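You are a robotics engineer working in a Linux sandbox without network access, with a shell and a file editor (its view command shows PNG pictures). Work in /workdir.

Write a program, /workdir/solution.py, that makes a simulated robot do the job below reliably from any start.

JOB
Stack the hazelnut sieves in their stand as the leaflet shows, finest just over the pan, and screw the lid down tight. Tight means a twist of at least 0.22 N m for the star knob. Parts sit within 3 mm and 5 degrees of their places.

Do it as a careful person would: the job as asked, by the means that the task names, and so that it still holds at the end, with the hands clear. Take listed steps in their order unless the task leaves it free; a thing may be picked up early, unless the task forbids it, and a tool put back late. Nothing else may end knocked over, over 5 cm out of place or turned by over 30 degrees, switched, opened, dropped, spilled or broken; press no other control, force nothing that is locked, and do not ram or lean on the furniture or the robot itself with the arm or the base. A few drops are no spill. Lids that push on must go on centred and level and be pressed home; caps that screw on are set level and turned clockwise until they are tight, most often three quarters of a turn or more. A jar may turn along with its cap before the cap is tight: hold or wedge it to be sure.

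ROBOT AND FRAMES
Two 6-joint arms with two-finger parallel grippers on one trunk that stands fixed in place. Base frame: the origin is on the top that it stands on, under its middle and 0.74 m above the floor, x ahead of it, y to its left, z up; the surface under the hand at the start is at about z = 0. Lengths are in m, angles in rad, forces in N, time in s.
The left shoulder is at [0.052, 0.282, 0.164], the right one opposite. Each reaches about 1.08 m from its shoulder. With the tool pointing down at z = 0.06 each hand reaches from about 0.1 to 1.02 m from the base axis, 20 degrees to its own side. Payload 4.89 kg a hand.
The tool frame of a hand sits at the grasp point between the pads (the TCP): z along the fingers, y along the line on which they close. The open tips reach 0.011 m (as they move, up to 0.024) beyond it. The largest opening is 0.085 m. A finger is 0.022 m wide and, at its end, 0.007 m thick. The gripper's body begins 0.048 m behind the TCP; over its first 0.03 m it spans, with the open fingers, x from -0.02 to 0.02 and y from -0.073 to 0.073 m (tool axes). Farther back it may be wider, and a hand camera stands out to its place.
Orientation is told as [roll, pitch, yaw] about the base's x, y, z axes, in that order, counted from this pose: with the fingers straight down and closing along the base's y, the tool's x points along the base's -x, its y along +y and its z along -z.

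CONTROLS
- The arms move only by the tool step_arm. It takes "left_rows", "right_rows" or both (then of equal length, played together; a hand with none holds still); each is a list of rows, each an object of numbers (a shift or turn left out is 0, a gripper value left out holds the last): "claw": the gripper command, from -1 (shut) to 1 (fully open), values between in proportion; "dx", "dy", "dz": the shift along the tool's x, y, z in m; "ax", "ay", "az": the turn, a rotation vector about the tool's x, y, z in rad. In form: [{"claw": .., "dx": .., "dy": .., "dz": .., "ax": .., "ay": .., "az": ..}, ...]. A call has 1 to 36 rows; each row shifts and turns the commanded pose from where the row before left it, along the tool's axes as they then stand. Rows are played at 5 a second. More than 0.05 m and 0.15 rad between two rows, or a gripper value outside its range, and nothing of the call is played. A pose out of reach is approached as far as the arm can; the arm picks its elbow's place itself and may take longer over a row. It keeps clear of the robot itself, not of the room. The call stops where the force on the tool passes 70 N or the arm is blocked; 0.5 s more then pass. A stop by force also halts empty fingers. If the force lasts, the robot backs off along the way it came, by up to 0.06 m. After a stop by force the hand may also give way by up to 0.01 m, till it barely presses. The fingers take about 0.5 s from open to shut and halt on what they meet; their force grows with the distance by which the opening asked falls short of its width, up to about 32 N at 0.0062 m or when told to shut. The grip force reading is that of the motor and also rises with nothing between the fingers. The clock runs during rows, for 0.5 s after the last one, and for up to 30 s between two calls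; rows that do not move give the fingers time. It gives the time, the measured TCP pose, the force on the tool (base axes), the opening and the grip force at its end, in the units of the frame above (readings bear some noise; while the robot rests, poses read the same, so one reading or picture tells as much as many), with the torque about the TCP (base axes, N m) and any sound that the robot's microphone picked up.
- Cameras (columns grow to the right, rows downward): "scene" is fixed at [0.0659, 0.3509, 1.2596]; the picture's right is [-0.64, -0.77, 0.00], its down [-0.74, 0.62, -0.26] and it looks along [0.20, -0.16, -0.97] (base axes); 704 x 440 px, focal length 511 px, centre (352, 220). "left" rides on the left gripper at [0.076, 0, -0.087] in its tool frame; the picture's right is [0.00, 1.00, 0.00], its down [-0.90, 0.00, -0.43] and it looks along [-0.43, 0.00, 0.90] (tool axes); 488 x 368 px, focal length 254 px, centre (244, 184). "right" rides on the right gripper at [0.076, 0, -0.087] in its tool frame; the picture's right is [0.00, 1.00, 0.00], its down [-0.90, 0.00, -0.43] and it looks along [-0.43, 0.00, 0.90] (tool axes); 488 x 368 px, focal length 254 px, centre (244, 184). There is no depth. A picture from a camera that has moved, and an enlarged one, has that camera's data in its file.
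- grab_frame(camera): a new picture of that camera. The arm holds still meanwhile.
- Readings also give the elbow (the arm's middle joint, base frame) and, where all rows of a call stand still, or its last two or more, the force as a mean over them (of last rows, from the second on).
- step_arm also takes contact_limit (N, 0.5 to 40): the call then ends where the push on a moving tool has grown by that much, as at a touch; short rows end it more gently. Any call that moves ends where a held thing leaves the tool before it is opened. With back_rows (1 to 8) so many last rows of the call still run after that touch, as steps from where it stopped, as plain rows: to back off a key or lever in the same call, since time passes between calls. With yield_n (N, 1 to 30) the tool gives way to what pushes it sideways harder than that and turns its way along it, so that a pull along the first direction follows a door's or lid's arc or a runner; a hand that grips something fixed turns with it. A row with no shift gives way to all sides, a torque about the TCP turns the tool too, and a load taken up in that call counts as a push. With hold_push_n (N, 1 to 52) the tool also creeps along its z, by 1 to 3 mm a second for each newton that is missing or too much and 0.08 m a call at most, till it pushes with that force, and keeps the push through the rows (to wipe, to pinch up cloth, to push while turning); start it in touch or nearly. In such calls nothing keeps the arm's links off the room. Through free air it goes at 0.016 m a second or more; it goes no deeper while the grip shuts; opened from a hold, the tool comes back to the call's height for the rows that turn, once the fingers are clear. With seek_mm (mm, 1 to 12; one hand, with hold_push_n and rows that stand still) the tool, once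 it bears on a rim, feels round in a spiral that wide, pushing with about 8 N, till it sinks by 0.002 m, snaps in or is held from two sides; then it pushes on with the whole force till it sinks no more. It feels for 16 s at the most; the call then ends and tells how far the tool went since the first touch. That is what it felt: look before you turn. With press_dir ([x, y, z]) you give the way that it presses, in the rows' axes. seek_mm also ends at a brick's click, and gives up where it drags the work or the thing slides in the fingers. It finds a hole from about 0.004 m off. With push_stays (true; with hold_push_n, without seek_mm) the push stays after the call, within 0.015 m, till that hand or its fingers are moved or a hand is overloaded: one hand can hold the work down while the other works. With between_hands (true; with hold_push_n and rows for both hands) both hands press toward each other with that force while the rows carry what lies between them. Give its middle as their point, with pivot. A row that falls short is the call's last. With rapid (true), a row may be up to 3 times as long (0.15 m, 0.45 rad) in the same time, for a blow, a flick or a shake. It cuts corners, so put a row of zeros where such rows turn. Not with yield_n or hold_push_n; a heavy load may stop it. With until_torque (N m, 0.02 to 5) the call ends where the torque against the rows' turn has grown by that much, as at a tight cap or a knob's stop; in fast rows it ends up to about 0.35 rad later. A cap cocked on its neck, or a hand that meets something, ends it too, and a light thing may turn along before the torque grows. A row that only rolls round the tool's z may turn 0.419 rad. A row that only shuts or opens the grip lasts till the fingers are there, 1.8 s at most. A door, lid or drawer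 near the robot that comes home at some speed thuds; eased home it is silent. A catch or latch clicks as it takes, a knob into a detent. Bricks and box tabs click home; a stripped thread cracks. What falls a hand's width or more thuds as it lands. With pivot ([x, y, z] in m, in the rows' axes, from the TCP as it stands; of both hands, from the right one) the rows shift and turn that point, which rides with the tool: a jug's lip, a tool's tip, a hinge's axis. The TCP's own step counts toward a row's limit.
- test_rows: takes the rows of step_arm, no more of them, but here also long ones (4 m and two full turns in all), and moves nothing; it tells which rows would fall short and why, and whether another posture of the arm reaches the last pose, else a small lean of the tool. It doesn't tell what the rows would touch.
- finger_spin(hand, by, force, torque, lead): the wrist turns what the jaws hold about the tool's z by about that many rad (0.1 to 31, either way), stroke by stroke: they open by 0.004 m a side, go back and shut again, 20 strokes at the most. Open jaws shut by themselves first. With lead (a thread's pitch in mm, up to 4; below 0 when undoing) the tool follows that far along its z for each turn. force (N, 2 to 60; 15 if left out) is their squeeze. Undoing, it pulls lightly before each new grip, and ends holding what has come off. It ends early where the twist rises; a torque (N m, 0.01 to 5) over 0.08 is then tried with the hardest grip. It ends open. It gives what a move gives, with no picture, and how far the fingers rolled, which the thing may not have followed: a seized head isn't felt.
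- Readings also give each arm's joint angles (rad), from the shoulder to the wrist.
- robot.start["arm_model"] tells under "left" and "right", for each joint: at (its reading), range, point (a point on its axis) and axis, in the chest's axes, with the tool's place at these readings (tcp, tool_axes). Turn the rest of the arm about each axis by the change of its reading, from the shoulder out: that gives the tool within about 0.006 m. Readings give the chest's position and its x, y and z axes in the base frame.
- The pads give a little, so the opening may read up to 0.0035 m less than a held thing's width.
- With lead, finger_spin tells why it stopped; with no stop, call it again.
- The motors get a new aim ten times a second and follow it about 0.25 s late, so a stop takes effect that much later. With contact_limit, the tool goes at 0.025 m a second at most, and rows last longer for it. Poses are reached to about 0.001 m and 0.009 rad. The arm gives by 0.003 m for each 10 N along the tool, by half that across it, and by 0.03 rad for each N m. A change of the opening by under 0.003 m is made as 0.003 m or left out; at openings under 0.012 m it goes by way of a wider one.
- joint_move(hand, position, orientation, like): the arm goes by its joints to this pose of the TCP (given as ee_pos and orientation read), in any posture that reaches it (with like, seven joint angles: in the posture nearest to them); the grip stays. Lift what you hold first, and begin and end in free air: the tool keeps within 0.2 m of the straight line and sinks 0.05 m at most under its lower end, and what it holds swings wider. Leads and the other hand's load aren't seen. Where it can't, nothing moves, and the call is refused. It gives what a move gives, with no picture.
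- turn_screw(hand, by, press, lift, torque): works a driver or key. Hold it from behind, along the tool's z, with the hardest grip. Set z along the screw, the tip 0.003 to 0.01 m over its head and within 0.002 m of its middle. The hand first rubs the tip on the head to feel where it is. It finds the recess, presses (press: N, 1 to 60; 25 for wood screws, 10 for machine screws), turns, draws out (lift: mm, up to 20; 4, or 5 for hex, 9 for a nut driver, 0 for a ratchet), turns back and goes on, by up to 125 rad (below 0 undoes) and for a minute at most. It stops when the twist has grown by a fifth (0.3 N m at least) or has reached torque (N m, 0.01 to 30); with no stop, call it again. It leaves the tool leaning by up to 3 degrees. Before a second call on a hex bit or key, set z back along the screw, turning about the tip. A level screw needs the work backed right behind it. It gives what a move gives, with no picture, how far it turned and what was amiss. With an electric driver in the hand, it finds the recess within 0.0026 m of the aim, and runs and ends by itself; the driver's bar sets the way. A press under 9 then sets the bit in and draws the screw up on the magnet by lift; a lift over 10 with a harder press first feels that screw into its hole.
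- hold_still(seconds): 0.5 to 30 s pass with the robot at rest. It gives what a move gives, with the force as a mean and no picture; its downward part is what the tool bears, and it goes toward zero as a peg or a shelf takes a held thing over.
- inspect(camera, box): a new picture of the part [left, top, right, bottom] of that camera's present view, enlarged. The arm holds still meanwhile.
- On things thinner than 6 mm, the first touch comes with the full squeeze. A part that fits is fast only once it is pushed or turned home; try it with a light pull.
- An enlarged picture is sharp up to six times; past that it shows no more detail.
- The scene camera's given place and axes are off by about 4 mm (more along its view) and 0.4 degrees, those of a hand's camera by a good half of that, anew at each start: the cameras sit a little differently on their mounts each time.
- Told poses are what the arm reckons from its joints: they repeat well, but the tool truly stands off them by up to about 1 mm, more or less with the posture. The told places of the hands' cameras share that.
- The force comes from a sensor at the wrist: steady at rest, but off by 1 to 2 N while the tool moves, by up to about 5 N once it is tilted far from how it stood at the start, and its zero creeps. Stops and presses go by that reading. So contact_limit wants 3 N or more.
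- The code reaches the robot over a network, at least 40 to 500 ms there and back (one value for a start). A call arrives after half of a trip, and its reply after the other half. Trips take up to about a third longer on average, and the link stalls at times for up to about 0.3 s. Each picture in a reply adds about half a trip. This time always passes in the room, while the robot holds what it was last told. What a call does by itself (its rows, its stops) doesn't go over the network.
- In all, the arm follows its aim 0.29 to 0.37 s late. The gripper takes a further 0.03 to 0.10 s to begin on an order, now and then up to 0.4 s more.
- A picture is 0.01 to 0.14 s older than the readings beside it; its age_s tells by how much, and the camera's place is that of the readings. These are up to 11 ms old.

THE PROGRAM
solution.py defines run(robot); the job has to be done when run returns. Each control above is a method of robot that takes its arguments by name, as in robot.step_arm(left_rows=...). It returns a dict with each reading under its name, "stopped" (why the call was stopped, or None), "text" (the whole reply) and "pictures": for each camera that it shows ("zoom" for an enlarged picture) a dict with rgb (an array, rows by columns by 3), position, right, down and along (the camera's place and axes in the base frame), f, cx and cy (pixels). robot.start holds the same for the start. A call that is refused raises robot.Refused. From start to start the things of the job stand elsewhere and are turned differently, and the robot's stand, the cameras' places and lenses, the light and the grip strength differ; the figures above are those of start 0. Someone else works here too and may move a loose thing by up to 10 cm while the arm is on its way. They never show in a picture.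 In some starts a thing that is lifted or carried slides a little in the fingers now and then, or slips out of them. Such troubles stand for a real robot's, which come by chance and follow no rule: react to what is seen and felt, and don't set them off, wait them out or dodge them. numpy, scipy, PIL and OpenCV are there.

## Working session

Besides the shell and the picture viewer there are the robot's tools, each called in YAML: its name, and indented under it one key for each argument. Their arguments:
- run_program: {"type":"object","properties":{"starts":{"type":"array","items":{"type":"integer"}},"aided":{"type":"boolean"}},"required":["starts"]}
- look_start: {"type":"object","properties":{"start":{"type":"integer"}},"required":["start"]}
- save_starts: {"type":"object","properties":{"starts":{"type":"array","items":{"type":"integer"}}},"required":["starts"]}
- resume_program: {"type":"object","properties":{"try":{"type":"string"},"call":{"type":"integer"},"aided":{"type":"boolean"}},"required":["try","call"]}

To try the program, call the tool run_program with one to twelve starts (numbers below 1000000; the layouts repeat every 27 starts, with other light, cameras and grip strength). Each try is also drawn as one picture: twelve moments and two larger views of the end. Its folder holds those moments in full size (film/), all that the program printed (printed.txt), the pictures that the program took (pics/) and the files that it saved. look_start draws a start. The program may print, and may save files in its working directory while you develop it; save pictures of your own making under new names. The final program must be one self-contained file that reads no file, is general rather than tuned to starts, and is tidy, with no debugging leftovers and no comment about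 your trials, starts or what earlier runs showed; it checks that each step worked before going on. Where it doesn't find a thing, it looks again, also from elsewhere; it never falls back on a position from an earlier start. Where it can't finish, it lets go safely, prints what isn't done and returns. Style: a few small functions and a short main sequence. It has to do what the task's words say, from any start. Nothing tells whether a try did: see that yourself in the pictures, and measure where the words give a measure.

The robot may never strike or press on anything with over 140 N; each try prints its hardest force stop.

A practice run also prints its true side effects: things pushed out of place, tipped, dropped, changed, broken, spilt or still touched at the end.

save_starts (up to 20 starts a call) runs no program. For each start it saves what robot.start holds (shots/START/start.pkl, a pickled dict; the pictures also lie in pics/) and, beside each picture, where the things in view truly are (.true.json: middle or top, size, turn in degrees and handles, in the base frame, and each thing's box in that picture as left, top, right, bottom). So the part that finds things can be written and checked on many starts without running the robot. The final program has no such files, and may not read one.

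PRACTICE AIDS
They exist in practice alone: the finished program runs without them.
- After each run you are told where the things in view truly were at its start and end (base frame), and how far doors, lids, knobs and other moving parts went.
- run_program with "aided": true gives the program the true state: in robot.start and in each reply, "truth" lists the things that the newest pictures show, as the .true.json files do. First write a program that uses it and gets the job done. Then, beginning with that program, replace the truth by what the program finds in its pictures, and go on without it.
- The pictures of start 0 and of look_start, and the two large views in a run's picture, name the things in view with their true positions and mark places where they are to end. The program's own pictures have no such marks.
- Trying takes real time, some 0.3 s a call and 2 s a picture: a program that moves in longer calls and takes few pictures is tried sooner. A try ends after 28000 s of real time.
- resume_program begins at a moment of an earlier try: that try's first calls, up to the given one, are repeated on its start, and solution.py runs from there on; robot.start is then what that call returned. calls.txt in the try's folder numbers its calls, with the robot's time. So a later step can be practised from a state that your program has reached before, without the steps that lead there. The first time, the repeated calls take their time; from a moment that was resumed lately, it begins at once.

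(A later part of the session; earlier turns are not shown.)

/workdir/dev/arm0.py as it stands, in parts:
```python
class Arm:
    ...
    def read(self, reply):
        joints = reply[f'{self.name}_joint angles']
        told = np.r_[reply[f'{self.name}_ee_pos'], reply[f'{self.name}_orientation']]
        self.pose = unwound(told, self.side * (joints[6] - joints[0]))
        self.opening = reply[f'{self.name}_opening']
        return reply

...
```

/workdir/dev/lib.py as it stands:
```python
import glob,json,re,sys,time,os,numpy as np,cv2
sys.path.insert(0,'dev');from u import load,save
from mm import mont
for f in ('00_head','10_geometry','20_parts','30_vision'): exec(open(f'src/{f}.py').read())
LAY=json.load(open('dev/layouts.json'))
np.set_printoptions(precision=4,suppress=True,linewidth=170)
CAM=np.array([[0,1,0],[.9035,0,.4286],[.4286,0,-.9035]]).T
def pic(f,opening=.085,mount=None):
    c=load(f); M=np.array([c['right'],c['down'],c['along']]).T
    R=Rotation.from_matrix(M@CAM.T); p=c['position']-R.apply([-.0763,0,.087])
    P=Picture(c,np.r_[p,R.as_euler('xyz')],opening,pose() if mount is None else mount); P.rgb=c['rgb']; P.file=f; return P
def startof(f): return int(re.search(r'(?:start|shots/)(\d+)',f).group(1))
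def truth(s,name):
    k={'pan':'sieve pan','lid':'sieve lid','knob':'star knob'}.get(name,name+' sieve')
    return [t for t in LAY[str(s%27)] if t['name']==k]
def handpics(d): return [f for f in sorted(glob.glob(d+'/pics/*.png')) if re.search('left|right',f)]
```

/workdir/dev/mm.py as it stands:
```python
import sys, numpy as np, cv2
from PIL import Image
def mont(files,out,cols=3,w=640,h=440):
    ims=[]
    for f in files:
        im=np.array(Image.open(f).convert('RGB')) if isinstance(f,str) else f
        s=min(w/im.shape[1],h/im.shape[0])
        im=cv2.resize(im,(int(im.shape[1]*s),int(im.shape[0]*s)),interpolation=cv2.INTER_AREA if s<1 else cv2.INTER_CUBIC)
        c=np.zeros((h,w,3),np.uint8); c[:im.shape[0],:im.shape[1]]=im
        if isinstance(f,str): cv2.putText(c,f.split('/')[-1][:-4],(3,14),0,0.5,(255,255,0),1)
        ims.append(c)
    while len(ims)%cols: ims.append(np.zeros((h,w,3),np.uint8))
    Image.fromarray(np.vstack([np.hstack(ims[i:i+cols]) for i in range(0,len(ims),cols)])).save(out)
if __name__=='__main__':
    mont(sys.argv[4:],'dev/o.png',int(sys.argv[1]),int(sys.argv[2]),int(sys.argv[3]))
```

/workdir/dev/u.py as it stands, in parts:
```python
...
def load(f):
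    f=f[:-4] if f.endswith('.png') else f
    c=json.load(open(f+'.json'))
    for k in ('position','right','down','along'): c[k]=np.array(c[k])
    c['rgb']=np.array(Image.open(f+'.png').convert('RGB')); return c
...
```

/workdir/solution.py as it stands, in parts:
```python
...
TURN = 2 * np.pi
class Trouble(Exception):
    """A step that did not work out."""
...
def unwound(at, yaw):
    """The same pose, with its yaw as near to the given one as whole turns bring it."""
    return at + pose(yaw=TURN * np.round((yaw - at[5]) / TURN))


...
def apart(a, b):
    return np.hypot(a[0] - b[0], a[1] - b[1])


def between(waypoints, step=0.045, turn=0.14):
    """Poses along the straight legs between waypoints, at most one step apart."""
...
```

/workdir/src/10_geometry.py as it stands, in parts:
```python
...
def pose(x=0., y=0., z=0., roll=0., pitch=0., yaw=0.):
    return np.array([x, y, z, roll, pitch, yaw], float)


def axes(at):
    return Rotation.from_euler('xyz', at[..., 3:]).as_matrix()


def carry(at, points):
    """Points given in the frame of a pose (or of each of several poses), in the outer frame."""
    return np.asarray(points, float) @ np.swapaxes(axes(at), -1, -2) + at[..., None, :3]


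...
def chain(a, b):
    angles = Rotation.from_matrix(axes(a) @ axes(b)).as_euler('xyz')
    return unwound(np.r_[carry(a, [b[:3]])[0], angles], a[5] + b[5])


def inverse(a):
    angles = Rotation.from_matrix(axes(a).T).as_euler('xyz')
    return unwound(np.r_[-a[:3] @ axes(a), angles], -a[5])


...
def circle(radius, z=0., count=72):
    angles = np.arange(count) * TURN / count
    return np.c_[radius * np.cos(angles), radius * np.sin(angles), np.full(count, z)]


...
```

Create /workdir/src/30_vision.py:
```python
# ---------------------------------------------------------------- seeing

CELL = 0.004
GRID = np.mgrid[-0.08:0.95:CELL, -0.95:1.05:CELL].transpose(1, 2, 0)


def above(value, limit, width=0.1):
    return np.clip(0.5 + (value - limit) / width, 0, 1)


def colour_layers(rgb):
    """How much each pixel looks like each material, judged against the wood of the bench."""
    red, green, blue = np.log(cv2.GaussianBlur(rgb, (0, 0), 0.6) + 8).transpose(2, 0, 1)
    warm, sallow = red - green, green - blue
    wood = (warm > 0.1) & (warm < 0.4) & (sallow > 0.18) & (sallow < 0.6) & (green > 3.9)
    if wood.any():
        warm, sallow = warm - np.median(warm[wood]), sallow - np.median(sallow[wood])
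    layers = {'red': above(warm, 0.22),
              'yellow': above(sallow, 0.22) * above(warm, -0.15),
              'green': above(-warm, 0.3) * above(sallow, -0.2),
              'blue': above(-sallow, 0.45, 0.06) * above(-warm, 0.22)}
    plain = 1 - np.max(list(layers.values()), 0)
    wooden = above(warm + sallow, -0.26)
    return dict(layers, bench=plain * wooden, grey=plain * (1 - wooden), plain=plain)


def edge_layers(rgb):
    """The structure tensor (xx, 2xy, yy) of the picture at twice its size."""
    large = cv2.resize(cv2.GaussianBlur(rgb, (0, 0), 0.7), None, fx=2, fy=2,
                       interpolation=cv2.INTER_CUBIC)
    level = cv2.GaussianBlur(large.mean(2), (0, 0), 16)[..., None] + 20
    dy, dx = np.gradient(large, axis=(0, 1)) / level
    return np.dstack([(dx * dx).sum(2), 2 * (dx * dy).sum(2), (dy * dy).sum(2)])


def sample(layer, spots):
    return cv2.remap(layer, spots.astype(np.float32), None, cv2.INTER_LINEAR)


class Picture:
    """A picture of a hand's camera. `mount` is how far that camera sits off its told place."""

    def __init__(self, shot, hand, opening, mount):
        rgb = shot['rgb'].astype(np.float32)
        self.mount, self.place = mount, np.array(shot['position'])
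        self.axes = np.array([shot['right'], shot['down'], shot['along']]).T
        self.focus, self.middle = shot['f'], np.array([shot['cx'], shot['cy']]) - 0.5
        self.colours, self.edges = colour_layers(rgb), edge_layers(rgb)
        self.free = np.ones(rgb.shape[:2], np.float32)    # 0 where the gripper hides the room
        jaw = opening / 2
        finger = (-0.013, 0.013), (jaw - 0.001, jaw + 0.017), (jaw / 4 - 0.025, 0.04)
        link = (-0.02, 0.02), (jaw, jaw + 0.04), (0.024, 0.05)
        palm = (-0.03, 0.02), (0., 0.08), (0.058, 0.06)
        for box, side in itertools.product((finger, link, palm), (1, -1)):
            corners = self.pixels(carry(hand, np.array(list(itertools.product(*box))) * (1, side, 1)))
            cv2.fillConvexPoly(self.free, cv2.convexHull(corners.round().astype(np.int32)), 0)

    def pixels(self, points, mount=None):
        seen = carry(self.mount if mount is None else mount, (points - self.place) @ self.axes)
        return self.middle + self.focus * seen[..., :2] / np.maximum(seen[..., 2:], 1e-3)

    def from_above(self, z):
        """The colour layers laid out on GRID at height z, and where the picture shows that plane."""
        spots = self.pixels(np.dstack([GRID, np.full(GRID.shape[:2], z)]))
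        seen = sample(self.free, spots)
        return {colour: seen * sample(layer, spots) for colour, layer in self.colours.items()}, seen

    def on_edges(self, outlines):
        """How sharp an edge lies under each piece of these outlines, and which are in view."""
        spots, ahead = np.split(self.pixels(outlines), 2, axis=1)
        tx, ty = (ahead - spots).transpose(2, 0, 1)
        xx, xy, yy = sample(self.edges, 2 * spots + 0.5).transpose(2, 0, 1)
        step = np.sqrt(abs(xx * ty * ty - xy * tx * ty + yy * tx * tx) / (tx * tx + ty * ty + 1e-9))
        seen = sample(self.free, spots)
        return seen * step / (step + 0.05), seen


def marks(name, yaw):
    """What a part looks like from above: areas, each with the colour that it should have."""
    u, v = np.mgrid[-36:37, -36:37] * CELL
    x, y = abs(u * np.cos(yaw) + v * np.sin(yaw)), abs(v * np.cos(yaw) - u * np.sin(yaw))
    r = np.hypot(u, v)

    def band(inner, outer):
        return (r >= inner) & (r < outer)

    if name == 'knob':
        return [('grey', band(0, 0.014)), ('bench', band(0.025, 0.034))]
    if name == 'pan':
        return [('grey', band(0, 0.04)), ('grey', band(0.05, 0.058)), ('bench', band(0.066, 0.076))]
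    if name == 'lid':
        return [('grey', band(0, 0.056)), ('grey', (x < 0.01) & (y > 0.066) & (y < 0.088)),
                ('bench', band(0.067, 0.078) & (x > 0.024))]
    if name == 'stand':
        edge = np.maximum(x - 0.07, y - 0.098)
        return [('grey', edge < -0.02), ('grey', (edge > -0.014) & (edge < -0.003)),
                ('bench', (edge > 0.006) & (edge < 0.022))]
    return [(name, band(0.052, 0.062)), ('plain', band(0, 0.025))]


def likeness(layers, seen, areas):
    """For each cell of GRID: the least share of its colour that any of the areas has there."""
    shares = []
    for colour, area in areas:
        kernel = (area / area.sum()).astype(np.float32)
        found, shown = (cv2.filter2D(layer, -1, kernel, borderType=cv2.BORDER_CONSTANT)
                        for layer in (layers[colour], seen))
        shares.append(found / np.maximum(shown, 0.85))
    return np.min(shares, 0)


def sightings(picture, name):
    """Where the picture seems to show that part standing on the bench, as (likeness, pose)."""
    layers, seen = picture.from_above({'lid': 0.014, 'knob': 0.014, 'stand': 0.028}.get(name, 0.036))
    yaws = np.arange(-6, 6) * np.pi / 12 if SHAPES[name].symmetry == 2 else [0.]
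    maps = np.array([likeness(layers, seen, marks(name, yaw)) for yaw in yaws])
    best, found = maps.max(0), []
    while best.max() > (0.45 if name in RINGS[1:] else 0.7):
        cell = np.unravel_index(best.argmax(), best.shape)
        found.append((best[cell], pose(*GRID[cell], yaw=yaws[maps[:, cell[0], cell[1]].argmax()])))
        best[np.linalg.norm(GRID - GRID[cell], axis=2) < 1.5 * SHAPES[name].discs[0, 2]] = 0
    return found


def fit(picture, name, guess, play, pivot=None):
    """The pose near the guess at which the part's edges lie best on those of the picture, and how
    well they do (0 to 1). `play` is how far it may be shifted and turned about the pivot."""
    pivot = guess if pivot is None else pivot
    local = chain(inverse(pivot), guess)
    edges, free = carry(local, SHAPES[name].edges), play > 0

    def changes(values):
        full = np.zeros((values.shape[1], 6))
        full[:, free] = values.T * play[free]
        return full

    def misfit(values):
        sharpness, _ = picture.on_edges(carry(pivot, carry(changes(values), edges)))
        return 0.005 * (values ** 2).sum(0) - sharpness.mean(1)

    best = differential_evolution(misfit, [(-1, 1)] * free.sum(), strategy='rand1bin', popsize=20,
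                                  mutation=(0.3, 0.8), recombination=0.9, maxiter=200, tol=0.001,
                                  polish=False, vectorized=True, updating='deferred', seed=1)
    found = chain(chain(pivot, changes(best.x[:, None])[0]), local)
    sharpness, seen = picture.on_edges(carry(found, SHAPES[name].edges)[None])
    return found, sharpness.sum() / max(seen.sum(), 0.4 * seen.size)


def calibrate(pictures, stands):
    """The camera's mount and the stand's pose that explain where each picture shows the stand."""
    points = STAND.edges[::8]
    spots = [picture.pixels(carry(stand, points)) for picture, stand in zip(pictures, stands)]

    def misfit(values):
        stand = carry(pose(*values[6:8], yaw=values[8]), points)
        errors = [picture.pixels(stand, values[:6]) - seen for picture, seen in zip(pictures, spots)]
        return np.r_[np.ravel(errors), values[:3] / 0.002, values[3:6] / 0.004]

    values = least_squares(misfit, np.r_[np.zeros(6), stands[0][[0, 1, 5]]]).x
    return values[:6], pose(*values[6:8], yaw=values[8])
```

```text
Existing file was successfully overwritten at /workdir/src/30_vision.py
```

```bash
cd /workdir; tail -12 src/10_geometry.py; wc -l src/*; cat > dev/t2.py <<'EOF'
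exec(open('dev/lib.py').read())
def draw(P,name,at,z=2):
    im=cv2.resize(P.rgb,None,fx=z,fy=z,interpolation=cv2.INTER_CUBIC); e=SHAPES[name].edges; e=e[:len(e)//2]
    for u,v in (P.pixels(carry(at,e))+.5)*z-.5: cv2.circle(im,(int(u*16),int(v*16)),14,(255,0,255),-1,cv2.LINE_AA,4)
    return im
if __name__=='__main__':
  ims=[]
  for f,name,o,held in [('runs/008_start1/pics/011_right.png','pan',.004,pose(0,-.0585,-.036)),('runs/011_start1/pics/032_right.png','red',.004,pose(0,-.0585,-.036)),('runs/008_start1/pics/121_left.png','lid',.025,pose(0,0,-.044,yaw=0)),('runs/013_start1/pics/174_right.png','knob',.033,pose(0,0,-.028))]:
    P=pic(f,o); c=load(f); R=Rotation.from_matrix(P.axes@CAM.T); hand=np.r_[P.place-R.apply([-.0763,0,.087]),R.as_euler('xyz')]
    best=None
    for sg in ((1,-1) if name in RINGS else (1,)):
        t0=time.time()
        at,q=fit(P,name,chain(hand,held*(1,sg,1,1,1,1)),pose(.007,.003,.008,.12,.25,0 if name in RINGS else .15),chain(hand,pose(z=-.013)))
        print(name,chain(inverse(hand),at),round(q,3),round(time.time()-t0,2))
        if best is None or q>best[1]: best=at,q
    ims.append(draw(P,name,best[0]))
  mont(ims,'dev/o.png',2,780,590)
EOF
python3 dev/t2.py
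```

```text
def circle(radius, z=0., count=72):
    angles = np.arange(count) * TURN / count
    return np.c_[radius * np.cos(angles), radius * np.sin(angles), np.full(count, z)]


def rectangle(half_x, half_y, z):
    corners = [pose(a * half_x, b * half_y, z) for a, b in ((1, 1), (-1, 1), (-1, -1), (1, -1), (1, 1))]
    return between(corners, step=0.005)[:-1, :3]


   15 src/00_head.py
   59 src/10_geometry.py
   42 src/20_parts.py
  162 src/30_vision.py
  278 total
pan [-0.0014 -0.0567 -0.0381  0.0177 -0.0021  0.    ] 0.629 0.27
pan [ 0.0041  0.053  -0.0492 -0.0981  0.0894  0.    ] 0.299 0.6
red [ 0.001  -0.0534 -0.0482  0.0881 -0.1122 -0.    ] 0.391 0.51
red [ 0.0073  0.0542 -0.0461 -0.1196 -0.0336 -0.    ] 0.296 0.55
lid [-0.0013  0.0002 -0.0422  0.0084  0.0036 -0.002 ] 0.624 0.4
knob [ 0.0088 -0.0002 -0.0346 -0.0219 -0.1267 -0.0276] 0.701 0.16
```

View /workdir/dev/o.png

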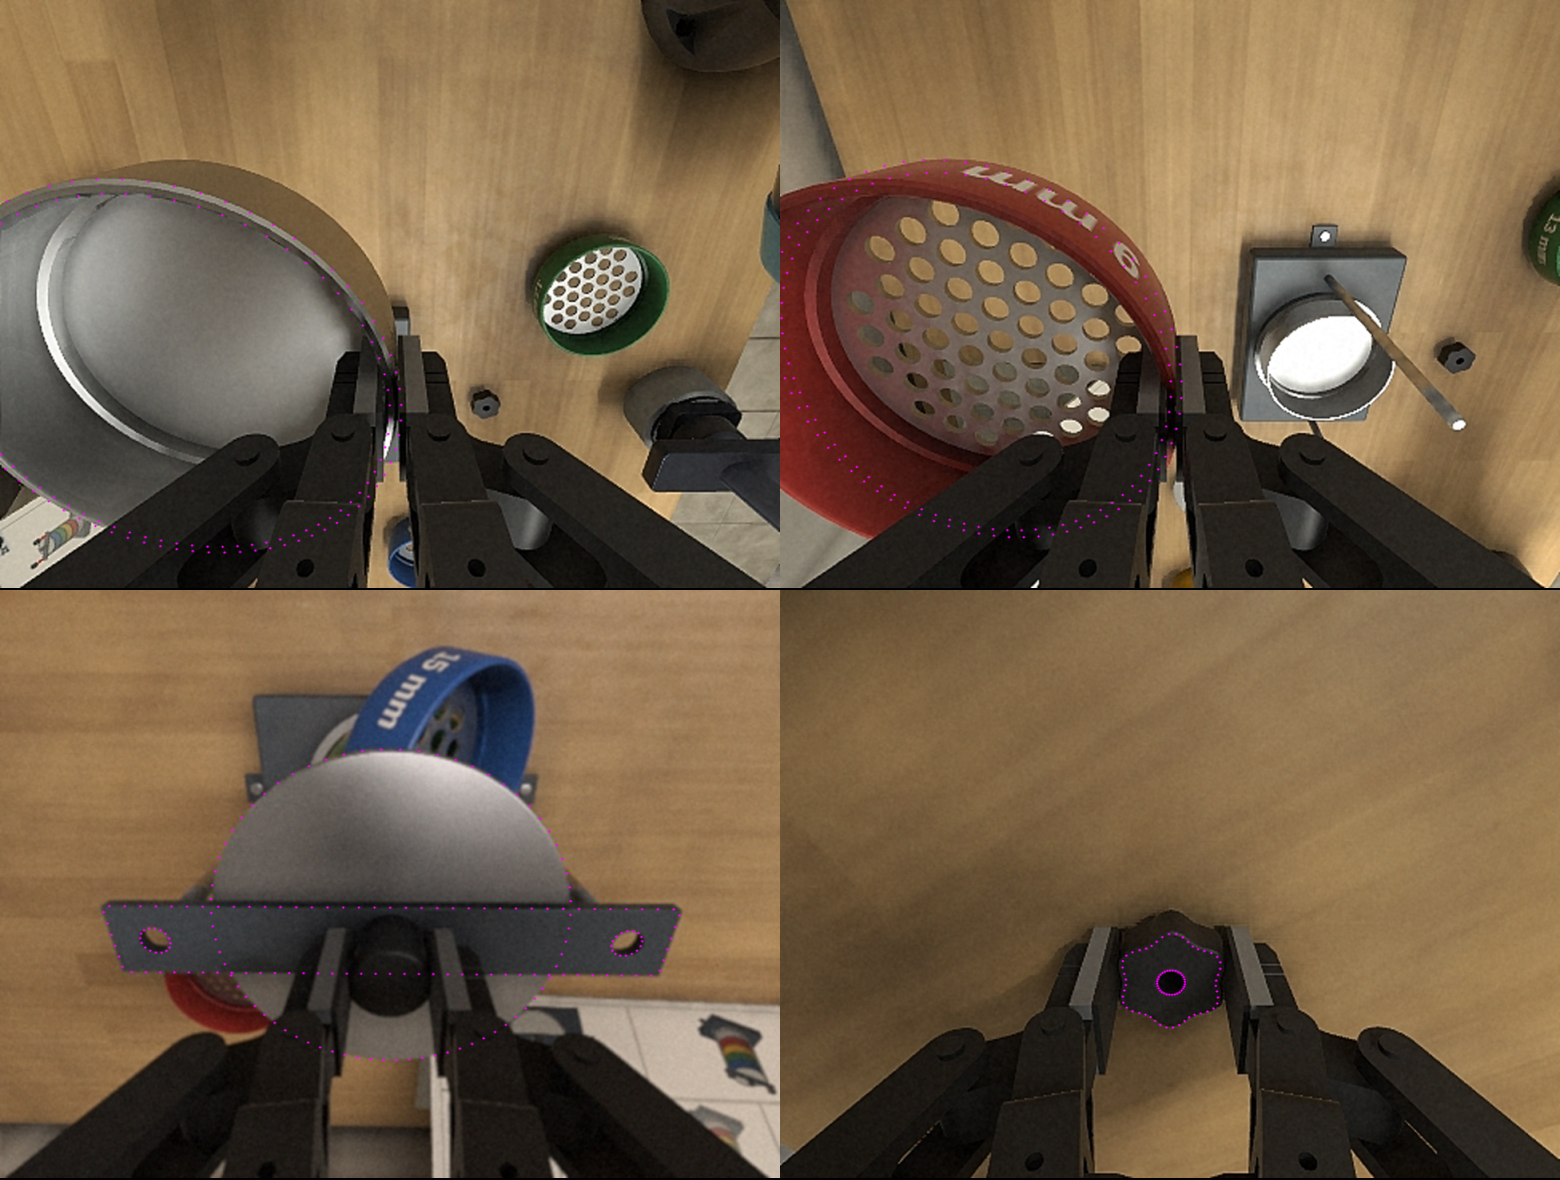

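```bash
cd /workdir; cat > dev/t3.py <<'EOF'
exec(open('dev/lib.py').read())
rs=np.arange(.048,.066,.00025);zs=np.arange(-.002,.044,.00025)
acc={k:[] for k in('in','out')}
def scan(P,at):
    eye=carry(inverse(at),[P.place])[0];out={}
    U=circle(1.,count=90);T=np.cross([0,0,1],U)*.0003
    for k in acc:
        M=np.zeros((len(zs),len(rs)))
        for i,z in enumerate(zs):
            pts=U[None]*rs[:,None,None]+(0,0,z)
            cr=pts+(eye-pts)*((.04-z)/(eye[2]-z))
            vis=np.hypot(cr[...,0],cr[...,1])<.0572 if k=='in' else ((eye-pts)*U).sum(-1)>.005
            s,seen=P.on_edges(carry(at,np.concatenate([pts,pts+T],1)))
            M[i]=(s*vis).sum(1)/np.maximum((seen*vis).sum(1),8)
        out[k]=M
    return out
for f,name in [('005_right','pan'),('025_right','red'),('047_left','yellow'),('069_right','green'),('090_left','blue')]:
  for d in ('011',):
    P=pic(f'runs/{d}_start1/pics/{f}.png',.03)
    a,g=max(sightings(P,name),key=lambda x:x[0])
    at,q=fit(P,name,g,pose(.012,.012,.004));print(name,g[:2],at,truth(1,name)[0]['centre'],round(q,2),P.place)
    for k,M in scan(P,at).items(): acc[k].append(M)
P=pic('runs/008_start1/pics/011_right.png',.004);R=Rotation.from_matrix(P.axes@CAM.T); hand=np.r_[P.place-R.apply([-.0763,0,.087]),R.as_euler('xyz')]
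for k,M in scan(P,chain(hand,pose(-0.0014,-0.0567,-0.0381,0.0177,-0.0021))).items(): acc[k].append(M)
ims=[]
for k in acc:
    for M in acc[k]+[np.mean(acc[k],0)]:
        im=cv2.applyColorMap((M[::-1]*300).clip(0,255).astype('u1'),cv2.COLORMAP_VIRIDIS)[...,::-1].copy();ims.append(cv2.resize(im,None,fx=2.5,fy=2.5))
    M=np.mean(acc[k],0);pk=np.argwhere((M==cv2.dilate(M,np.ones((7,7))))&(M>.3))
    print(k,sorted([(round(M[i,j],2),round(rs[j],5),round(zs[i],5)) for i,j in pk])[::-1][:9])
mont(ims,'dev/o.png',7,190,470)
EOF
python3 dev/t3.py | sed 's/np.float64//g'
```

```text
pan [ 0.388 -0.254] [ 0.3864 -0.2509  0.001   0.      0.      0.    ] [0.386, -0.251, 0.02] 0.69 [ 0.3272 -0.3266  0.1867]
red [ 0.588 -0.186] [ 0.5869 -0.1861  0.0014  0.      0.      0.    ] [0.587, -0.186, 0.02] 0.64 [ 0.529  -0.2621  0.1867]
yellow [0.476 0.438] [0.477  0.4342 0.002  0.     0.     0.    ] [0.476, 0.435, 0.02] 0.64 [0.4176 0.5108 0.1861]
green [ 0.124 -0.15 ] [ 0.1237 -0.1496  0.0021  0.      0.      0.    ] [0.124, -0.149, 0.02] 0.69 [ 0.182  -0.226   0.1873]
blue [0.276 0.254] [0.2748 0.2519 0.0018 0.     0.     0.    ] [0.275, 0.253, 0.02] 0.65 [0.3335 0.3289 0.1867]
in [((0.71), (0.05725), (0.04025)), ((0.69), (0.0545), (0.00375)), ((0.66), (0.057), (0.011)), ((0.66), (0.05425), (0.01025)), ((0.57), (0.054), (0.01425)), ((0.54), (0.058), (0.00625)), ((0.51), (0.05825), (0.00425)), ((0.49), (0.06325), (0.00275)), ((0.49), (0.0615), (0.0045))]
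out [((0.72), (0.0575), (0.04075)), ((0.7), (0.05525), (0.03025)), ((0.69), (0.05625), (0.03425)), ((0.65), (0.06075), (0.01175)), ((0.65), (0.0605), (0.0105)), ((0.64), (0.05475), (0.02625)), ((0.6), (0.0605), (0.04)), ((0.55), (0.052), (0.018)), ((0.55), (0.0515), (0.01675))]
```

```bash
cd /workdir; cat > src/40_arm.py <<'EOF'
# ---------------------------------------------------------------- the arms

def beads(*links):
    """Balls [x, y, z, radius] strung along links given as (starts, ends, radius, count)."""
    strings = []
    for starts, ends, radius, count in links:
        centres = np.linspace(starts, ends, count, axis=1)
        strings.append(np.dstack([centres, np.full(centres.shape[:2], radius)]))
    return np.concatenate(strings, 1)


def gap(these, those):
    """The least distance between two sets of balls, for each pose."""
    spans = np.linalg.norm(these[:, :, None, :3] - those[:, None, :, :3], axis=-1)
    return (spans - these[:, :, None, 3] - those[:, None, :, 3]).min((1, 2))


def row(start, end):
    """The row of step_arm that leads from one pose of a hand to the next."""
    shift = chain(inverse(start), end)
    values = np.r_[shift[:3], Rotation.from_matrix(axes(shift)).as_rotvec()] * np.tile([-1, 1, -1], 2)
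    return dict(zip(('dx', 'dy', 'dz', 'ax', 'ay', 'az'), values.tolist()))


def claw(opening):
    return float(np.clip(2 * opening / 0.085 - 1, -1, 1))


class Arm:
    """One arm: where it is, what it holds, and the calls that move it."""

    def __init__(self, robot, name):
        self.robot, self.name, self.side = robot, name, 1 if name == 'left' else -1
        self.shoulder = np.add(robot.start['chest position'], robot.start['arm_model'][name]['point'][0])
        self.mount = pose()    # how far the camera sits off its told place
        self.stand = None      # the stand's pose as this hand measures it
        self.load = None       # the name of what it holds
        self.held = None       # and the pose of that in the hand's frame
        self.read(robot.start)

    def read(self, reply):
        joints = reply[f'{self.name}_joint angles']
        told = np.r_[reply[f'{self.name}_ee_pos'], reply[f'{self.name}_orientation']]
        self.aim = self.pose = unwound(told, self.side * (joints[6] - joints[0]))
        self.opening = reply[f'{self.name}_opening']
        return reply

    def play(self, rows, **options):
        return self.read(self.robot.step_arm(**{f'{self.name}_rows': rows}, **options))

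    def move(self, *waypoints, step=0.045, opening=None, **options):
        """Goes through the waypoints. Returns why the move was stopped, or None."""
        poses = between([self.aim, *waypoints], step)
        rows = [row(start, end) for start, end in zip(poses, poses[1:])]
        if opening is not None:
            rows[0]['claw'] = claw(opening)
        for first in range(0, len(rows), 36):
            stopped = self.play(rows[first:first + 36], **options)['stopped']
            if stopped:
                return stopped
        miss = self.pose - poses[-1]
        if np.linalg.norm(miss[:3]) > 0.008:
            return 'it fell short'
        self.aim = poses[-1] + 0.3 * miss    # the motors keep their aim, not the pose that was reached
        return None

    def go(self, *waypoints, **options):
        stopped = self.move(*waypoints, **options)
        if stopped:
            raise Trouble(f'the {self.name} arm did not arrive: {stopped}')

    def grip(self, opening):
        aim = self.aim
        self.play([{'claw': claw(opening)}])
        self.aim = aim

    def look(self):
        shot = self.robot.grab_frame(camera=self.name)['pictures'][self.name]
        return Picture(shot, self.pose, self.opening, self.mount)

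    def heading(self, poses):
        out = poses[:, :3] + 0.242 * axes(poses)[:, :, 2] - self.shoulder
        span = np.hypot(out[:, 0], out[:, 1])
        return np.arctan2(out[:, 1], out[:, 0]) + self.side * np.arcsin(np.minimum(0.134 / span, 1)), span

    def limbs(self, poses, opening, loaded=True):
        """For each pose of the hand: trunk, forearm, wrist and tip as balls, and the reach to spare."""
        heading, span = self.heading(poses)
        up, ahead = axes(poses)[:, :, 2], np.c_[np.cos(heading), np.sin(heading), 0 * heading]
        inward, shoulder = self.side * np.cross(ahead, (0, 0, 1)), self.shoulder + 0 * ahead
        across = self.side * np.cross(up, inward)
        neck = poses[:, :3] + 0.242 * up
        bend = neck - 0.1 * across / np.linalg.norm(across, axis=1, keepdims=True)
        forward, rise = ((bend - shoulder) * ahead).sum(1), bend[:, 2] - self.shoulder[2]
        reach = np.hypot(forward, rise)
        slope = np.arctan2(rise, forward) + np.arccos(np.minimum((0.027 + reach ** 2) / (0.85 * reach), 1))
        elbow = shoulder + 0.425 * (ahead * np.cos(slope)[:, None] + np.outer(np.sin(slope), (0, 0, 1)))
        trunk = beads((shoulder - (0, 0, 0.16), shoulder + (0, 0, 0.02), 0.064, 6),
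                      (shoulder + 0.04 * inward, shoulder + 0.158 * inward, 0.06, 4),
                      (shoulder + 0.138 * inward, elbow + 0.138 * inward, 0.05, 10))
        forearm = beads((elbow + 0.027 * inward, elbow + 0.147 * inward, 0.055, 4),
                        (elbow, bend - 0.127 * inward, 0.04, 10))
        wrist = beads((bend - 0.147 * inward, bend, 0.04, 5), (bend, neck, 0.04, 3),
                      (neck, poses[:, :3] + 0.085 * up, 0.04, 6))
        tip = [(-0.076, 0, 0.097, 0.025)]
        for side in (1, -1):
            tip += [(0, side * (opening / 2 + 0.002), z, 0.012) for z in (-0.01, 0.005, 0.02)]
            tip += [(0, side * (opening / 4 + 0.03), 0.055, 0.022)]
        if self.load and loaded:
            for x, y, radius in SHAPES[self.load].discs:
                rim = circle(max(radius - 0.015, 0), 0.015, 12 if radius > 0.02 else 1) + (x, y, 0)
                tip += [(*point, 0.02) for point in carry(self.held, rim)]
        tip = np.array(tip)
        tip = np.dstack([carry(poses, tip[:, :3]), np.tile(tip[:, 3], (len(poses), 1))])
        spare = np.min([0.82 - reach, span - 0.145, 0.2 * (3.0 - abs(poses[:, 5] - heading))], 0)
        return trunk, forearm, wrist, tip, spare


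EOF
cat > src/50_cell.py <<'EOF'
# ---------------------------------------------------------------- the workplace

TRAVEL = 0.30       # height at which a hand carries things over the rods
HOVER = 0.07        # height over a grip from which a hand takes its last look
ROOMY = 0.03        # clearance beyond which more is of no use
MAST = beads((np.array([[0., 0., 0.]]), np.array([[0., 0., 0.05]]), 0.055, 2),
             (np.array([[-0.1, 0., 0.085]]), np.array([[0.05, 0., 0.085]]), 0.035, 6),
             (np.array([[0.02, 0., 0.1]]), np.array([[-0.2, 0., 0.9]]), 0.03, 24))


def raised(at, height):
    return at + pose(z=height)


def crowding(clearance):
    """What it costs to pass that near to something."""
    return (np.maximum(ROOMY - clearance, 0) / 0.01) ** 2


class Cell:
    """The robot and what is known of the things around it."""

    def __init__(self, robot):
        self.robot, self.arms = robot, [Arm(robot, 'left'), Arm(robot, 'right')]
        self.stand = None
        self.stack_top = PLATE_TOP
        self.missing = dict(dict.fromkeys(LOOSE, 1), knob=2)    # how many of each are not yet in place
        self.loose = {name: [] for name in LOOSE}               # where those were last seen
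        self.leaflet = np.empty((0, 4))
        self.walls = None                                       # ahead, right and left

    def other(self, arm):
        return self.arms[arm is self.arms[0]]

    def posts(self, spared=None):
        """All that stands on the bench but the spared thing, as upright cylinders [x, y, radius, top]."""
        posts = list(self.leaflet)
        things = [(name, at) for name in LOOSE for at in self.loose[name] if at is not spared]
        if self.stand is not None:
            things.append(('stand', self.stand))
            posts.append((*self.stand[:2], 0.061, self.stack_top))
            rods = carry(self.stand, [(0, ROD_OFFSET, 0), (0, -ROD_OFFSET, 0)])
            posts += [(x, y, 0.004, ROD_TOP) for x, y, _ in rods]
        for name, at in things:
            discs = SHAPES[name].discs
            centres = carry(at, discs * (1, 1, 0))
            posts += [(x, y, r, z + SHAPES[name].height) for (x, y, z), r in zip(centres, discs[:, 2])]
        return np.array(posts).reshape(-1, 4)

    def clearance(self, arm, poses, opening=0.085, loaded=True, spared=None, other_at=None):
        """For each pose of that hand: how near the arm and its load come to anything."""
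        trunk, forearm, wrist, tip, spare = arm.limbs(poses, opening, loaded)
        other = self.other(arm)
        other_at = other.pose if other_at is None else other_at
        others = np.concatenate([*other.limbs(other_at[None], other.opening)[:4], MAST], 1)
        links = np.concatenate([trunk[:, 6:], forearm, wrist], 1)
        balls = np.concatenate([links, tip], 1)
        gaps = [spare, gap(wrist, trunk) - 0.035, gap(tip, trunk), gap(links, others) - 0.025,
                gap(tip, others), tip[:, 0, 2] - tip[:, 0, 3]]
        posts = self.posts(spared)
        if len(posts):
            beside = np.linalg.norm(balls[:, :, None, :2] - posts[:, :2], axis=-1) - posts[:, 2]
            over = np.maximum(balls[:, :, None, 2] - posts[:, 3], 0)
            gaps.append((np.hypot(np.maximum(beside, 0), over) - balls[:, :, None, 3]).min((1, 2)))
        if self.walls is not None:
            x, y, _, radius = balls.transpose(2, 0, 1)
            ahead, right, left = self.walls
            gaps.append((np.min([ahead - x, y - right, left - y], 0) - radius).min(1))
        return np.min(gaps, 0)

    def routes(self, arm, goal):
        """Ways from where the hand is to the goal: up, across and down, the plainest first."""
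        def lifted(at, height, out):
            away = (at[:2] - arm.shoulder[:2]) / apart(at, arm.shoulder)
            return np.r_[at[:2] + out * away, max(at[2], height), at[3:]]

        outs = sorted(itertools.product((0, 0.1, 0.2), repeat=2), key=sum)
        for (first, last), height, bow in itertools.product(outs, (TRAVEL, TRAVEL + 0.08), (0, 0.12, -0.12)):
            start, end = lifted(arm.aim, height, first), lifted(goal, height, last)
            yield [start, lifted((start + end) / 2, height, bow), end, goal]

    def travel(self, arm, goal, opening=None):
        """Brings that hand to the goal by the route that keeps best clear of everything."""
        width = max(arm.opening, opening or 0)
        ends = self.clearance(arm, np.array([arm.aim, goal]), width).min()
        most, best = -np.inf, None
        for route in itertools.chain([[goal]], self.routes(arm, goal)):
            least = self.clearance(arm, between([arm.aim, *route], 0.02), width).min()
            if least > most + 0.002:
                most, best = least, route
            if most > min(ROOMY, ends - 0.002):
                break
        if most < min(0.005, ends - 0.002):
            raise Trouble(f'no clear way for the {arm.name} arm')
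        arm.go(*best, opening=opening)

    def parking(self, arm):
        return pose(0.42, self.stand[1] + arm.side * 0.45, 0.42)

    def park(self, arm):
        if np.linalg.norm((arm.pose - self.parking(arm))[:3]) > 0.02:
            self.travel(arm, self.parking(arm))

    def choose(self, options, opening, loaded=True, spared=None):
        """Of (cost, arm, pose) options, the arm and pose that also leave the most room."""
        rated = []
        for arm in self.arms:
            own = [(cost, at) for cost, whose, at in options if whose is arm]
            if not own:
                continue
            costs, poses = map(np.array, zip(*own))
            swing = (poses[:, 5] - arm.heading(poses)[0] + np.pi) % TURN - np.pi
            poses[:, 5] = arm.heading(poses)[0] + swing
            room = np.min([self.clearance(arm, raised(poses, height), opening, loaded, spared,
                                          self.parking(self.other(arm))) for height in (0, HOVER)], 0)
            costs += crowding(room) + 0.1 * abs(swing) + 100 * (room < 0.004)
            rated.append((costs.min(), arm, poses[costs.argmin()]))
        cost, arm, at = min(rated, key=lambda option: option[0])
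        if cost > 100:
            raise Trouble('no hand has room to get there')
        return arm, at


EOF
cat > src/60_survey.py <<'EOF'
# ---------------------------------------------------------------- finding things

def overlaps(cell, name, at):
    """Whether a part standing there would be inside the robot or a thing that is already known."""
    posts = [(*arm.shoulder[:2], 0.075, 1) for arm in cell.arms] + [(0, 0, 0.06, 1), *cell.posts()]
    x, y, radius, _ = np.array(posts).T
    return (np.hypot(x - at[0], y - at[1]) < radius + 0.6 * SHAPES[name].discs[0, 2]).any()


def note_parts(cell, pictures):
    """Notes afresh where the pictures show the parts that are not yet in place."""
    cell.loose = {name: [] for name in LOOSE}
    for name in (name for name in LOOSE if cell.missing[name]):
        found = [sighting for picture in pictures for sighting in sightings(picture, name)]
        for _, at in sorted(found, key=lambda sighting: -sighting[0]):
            if len(cell.loose[name]) < cell.missing[name] and not overlaps(cell, name, at):
                cell.loose[name].append(at)


def note_fixtures(cell, pictures):
    """Notes the stand, the bench's ends (which may be walls) and the leaflet that stands on it."""
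    found = [(*sighting, picture) for picture in pictures for sighting in sightings(picture, 'stand')]
    if not found:
        raise Trouble('the stand is not in sight')
    _, at, picture = max(found, key=lambda sighting: sighting[0])
    cell.stand = fit(picture, 'stand', at, pose(0.015, 0.015, yaw=0.25))[0]
    wood = np.max([picture.from_above(0)[0]['bench'] for picture in pictures], 0) > 0.5
    wood = cv2.morphologyEx(wood.astype(np.uint8), cv2.MORPH_OPEN, np.ones((5, 5), np.uint8))
    _, labels, stats, _ = cv2.connectedComponentsWithStats(wood)
    bench = labels == 1 + stats[1:, cv2.CC_STAT_AREA].argmax()
    xs, ys = GRID[bench.sum(1) > 40, 0, 0], GRID[0, bench.sum(0) > 40, 1]
    cell.walls = xs.max() + 0.03, ys.min() - 0.03, ys.max() + 0.03
    x, y = GRID.transpose(2, 0, 1)
    covered = ~bench & (x > 0.2) & (x < xs.max()) & (y > ys.min()) & (y < ys.max())
    large = cv2.morphologyEx(covered.astype(np.uint8), cv2.MORPH_OPEN, np.ones((31, 61), np.uint8))
    spots = GRID[::8, ::8][large[::8, ::8] > 0]
    cell.leaflet = np.array([(x, y, 0.02, min(0.27, 0.07 + 1.4 * (x - spots[:, 0].min())))
                             for x, y in spots]).reshape(-1, 4)


def survey(cell, shift=0.):
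    """Pictures of the whole bench from above, two from each hand."""
    pictures = []
    for arm in cell.arms:
        cell.travel(arm, pose(0.5 - shift, arm.side * 0.3, 0.5, pitch=0.44), opening=0.085)
        pictures.append(arm.look())
    for arm in cell.arms:
        outer = arm.aim
        cell.travel(arm, pose(0.4 + shift, arm.side * 0.06, 0.5, pitch=0.44))
        pictures.append(arm.look())
        cell.travel(arm, outer)
    return pictures


def measure_stand(cell, arm):
    """Looks at the stand from all sides, which also tells how this hand's camera is mounted."""
    cell.park(cell.other(arm))
    views = [pose(-0.02, 0, TRAVEL), pose(-0.0585, 0, 0.13, yaw=np.pi / 2), pose(0.0585, 0, 0.13, yaw=-np.pi / 2),
             pose(0.02, 0, TRAVEL, yaw=-arm.side * 2.7)]
    pictures, stands = [], []
    for view in views:
        cell.travel(arm, chain(cell.stand, view), opening=0.03)
        picture = arm.look()
        stand, quality = fit(picture, 'stand', cell.stand, pose(0.012, 0.012, 0.008, yaw=0.05))
        if quality > 0.4:
            pictures.append(picture)
            stands.append(stand)
    if len(pictures) < 3:
        raise Trouble(f'the {arm.name} camera does not show the stand well')
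    arm.mount, arm.stand = calibrate(pictures, stands)
    cell.stand = arm.stand


EOF
cat > dev/main_dims.py <<'EOF'
def run(robot):
    np.set_printoptions(precision=4,suppress=True)
    cell=Cell(robot)
    import time; t=time.process_time()
    pictures=survey(cell); note_fixtures(cell,pictures); note_parts(cell,pictures)
    print('walls',np.round(cell.walls,3),'leaflet',cell.leaflet.min(0)[:2],cell.leaflet.max(0)[:2],'stand',cell.stand,time.process_time()-t)
    for n in LOOSE: print(n,[a[[0,1,5]].round(3).tolist() for a in cell.loose[n]])
    for arm in cell.arms:
        measure_stand(cell,arm); print(arm.name,arm.mount,arm.stand)
        for n in (('lid','yellow') if arm.side==1 else ('pan','red','knob')):
            at=max(cell.loose[n],key=lambda a:apart(a,arm.shoulder))
            for w in (0,2.1,-2.1):
                for z in (.075,.2):
                    try:
                        a,p=cell.choose([(0,arm,pose(at[0],at[1],z if n!='knob' else z-.02,yaw=w))],.05)
                        if z>.1 and w: continue
                        cell.travel(arm,p,opening=.085); arm.look()
                    except Trouble as e: print(n,w,e)
    print(time.process_time()-t)
EOF
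cat src/*.py dev/main_dims.py > solution.py; python3 -c "import solution"
```

```text
(no output)
```

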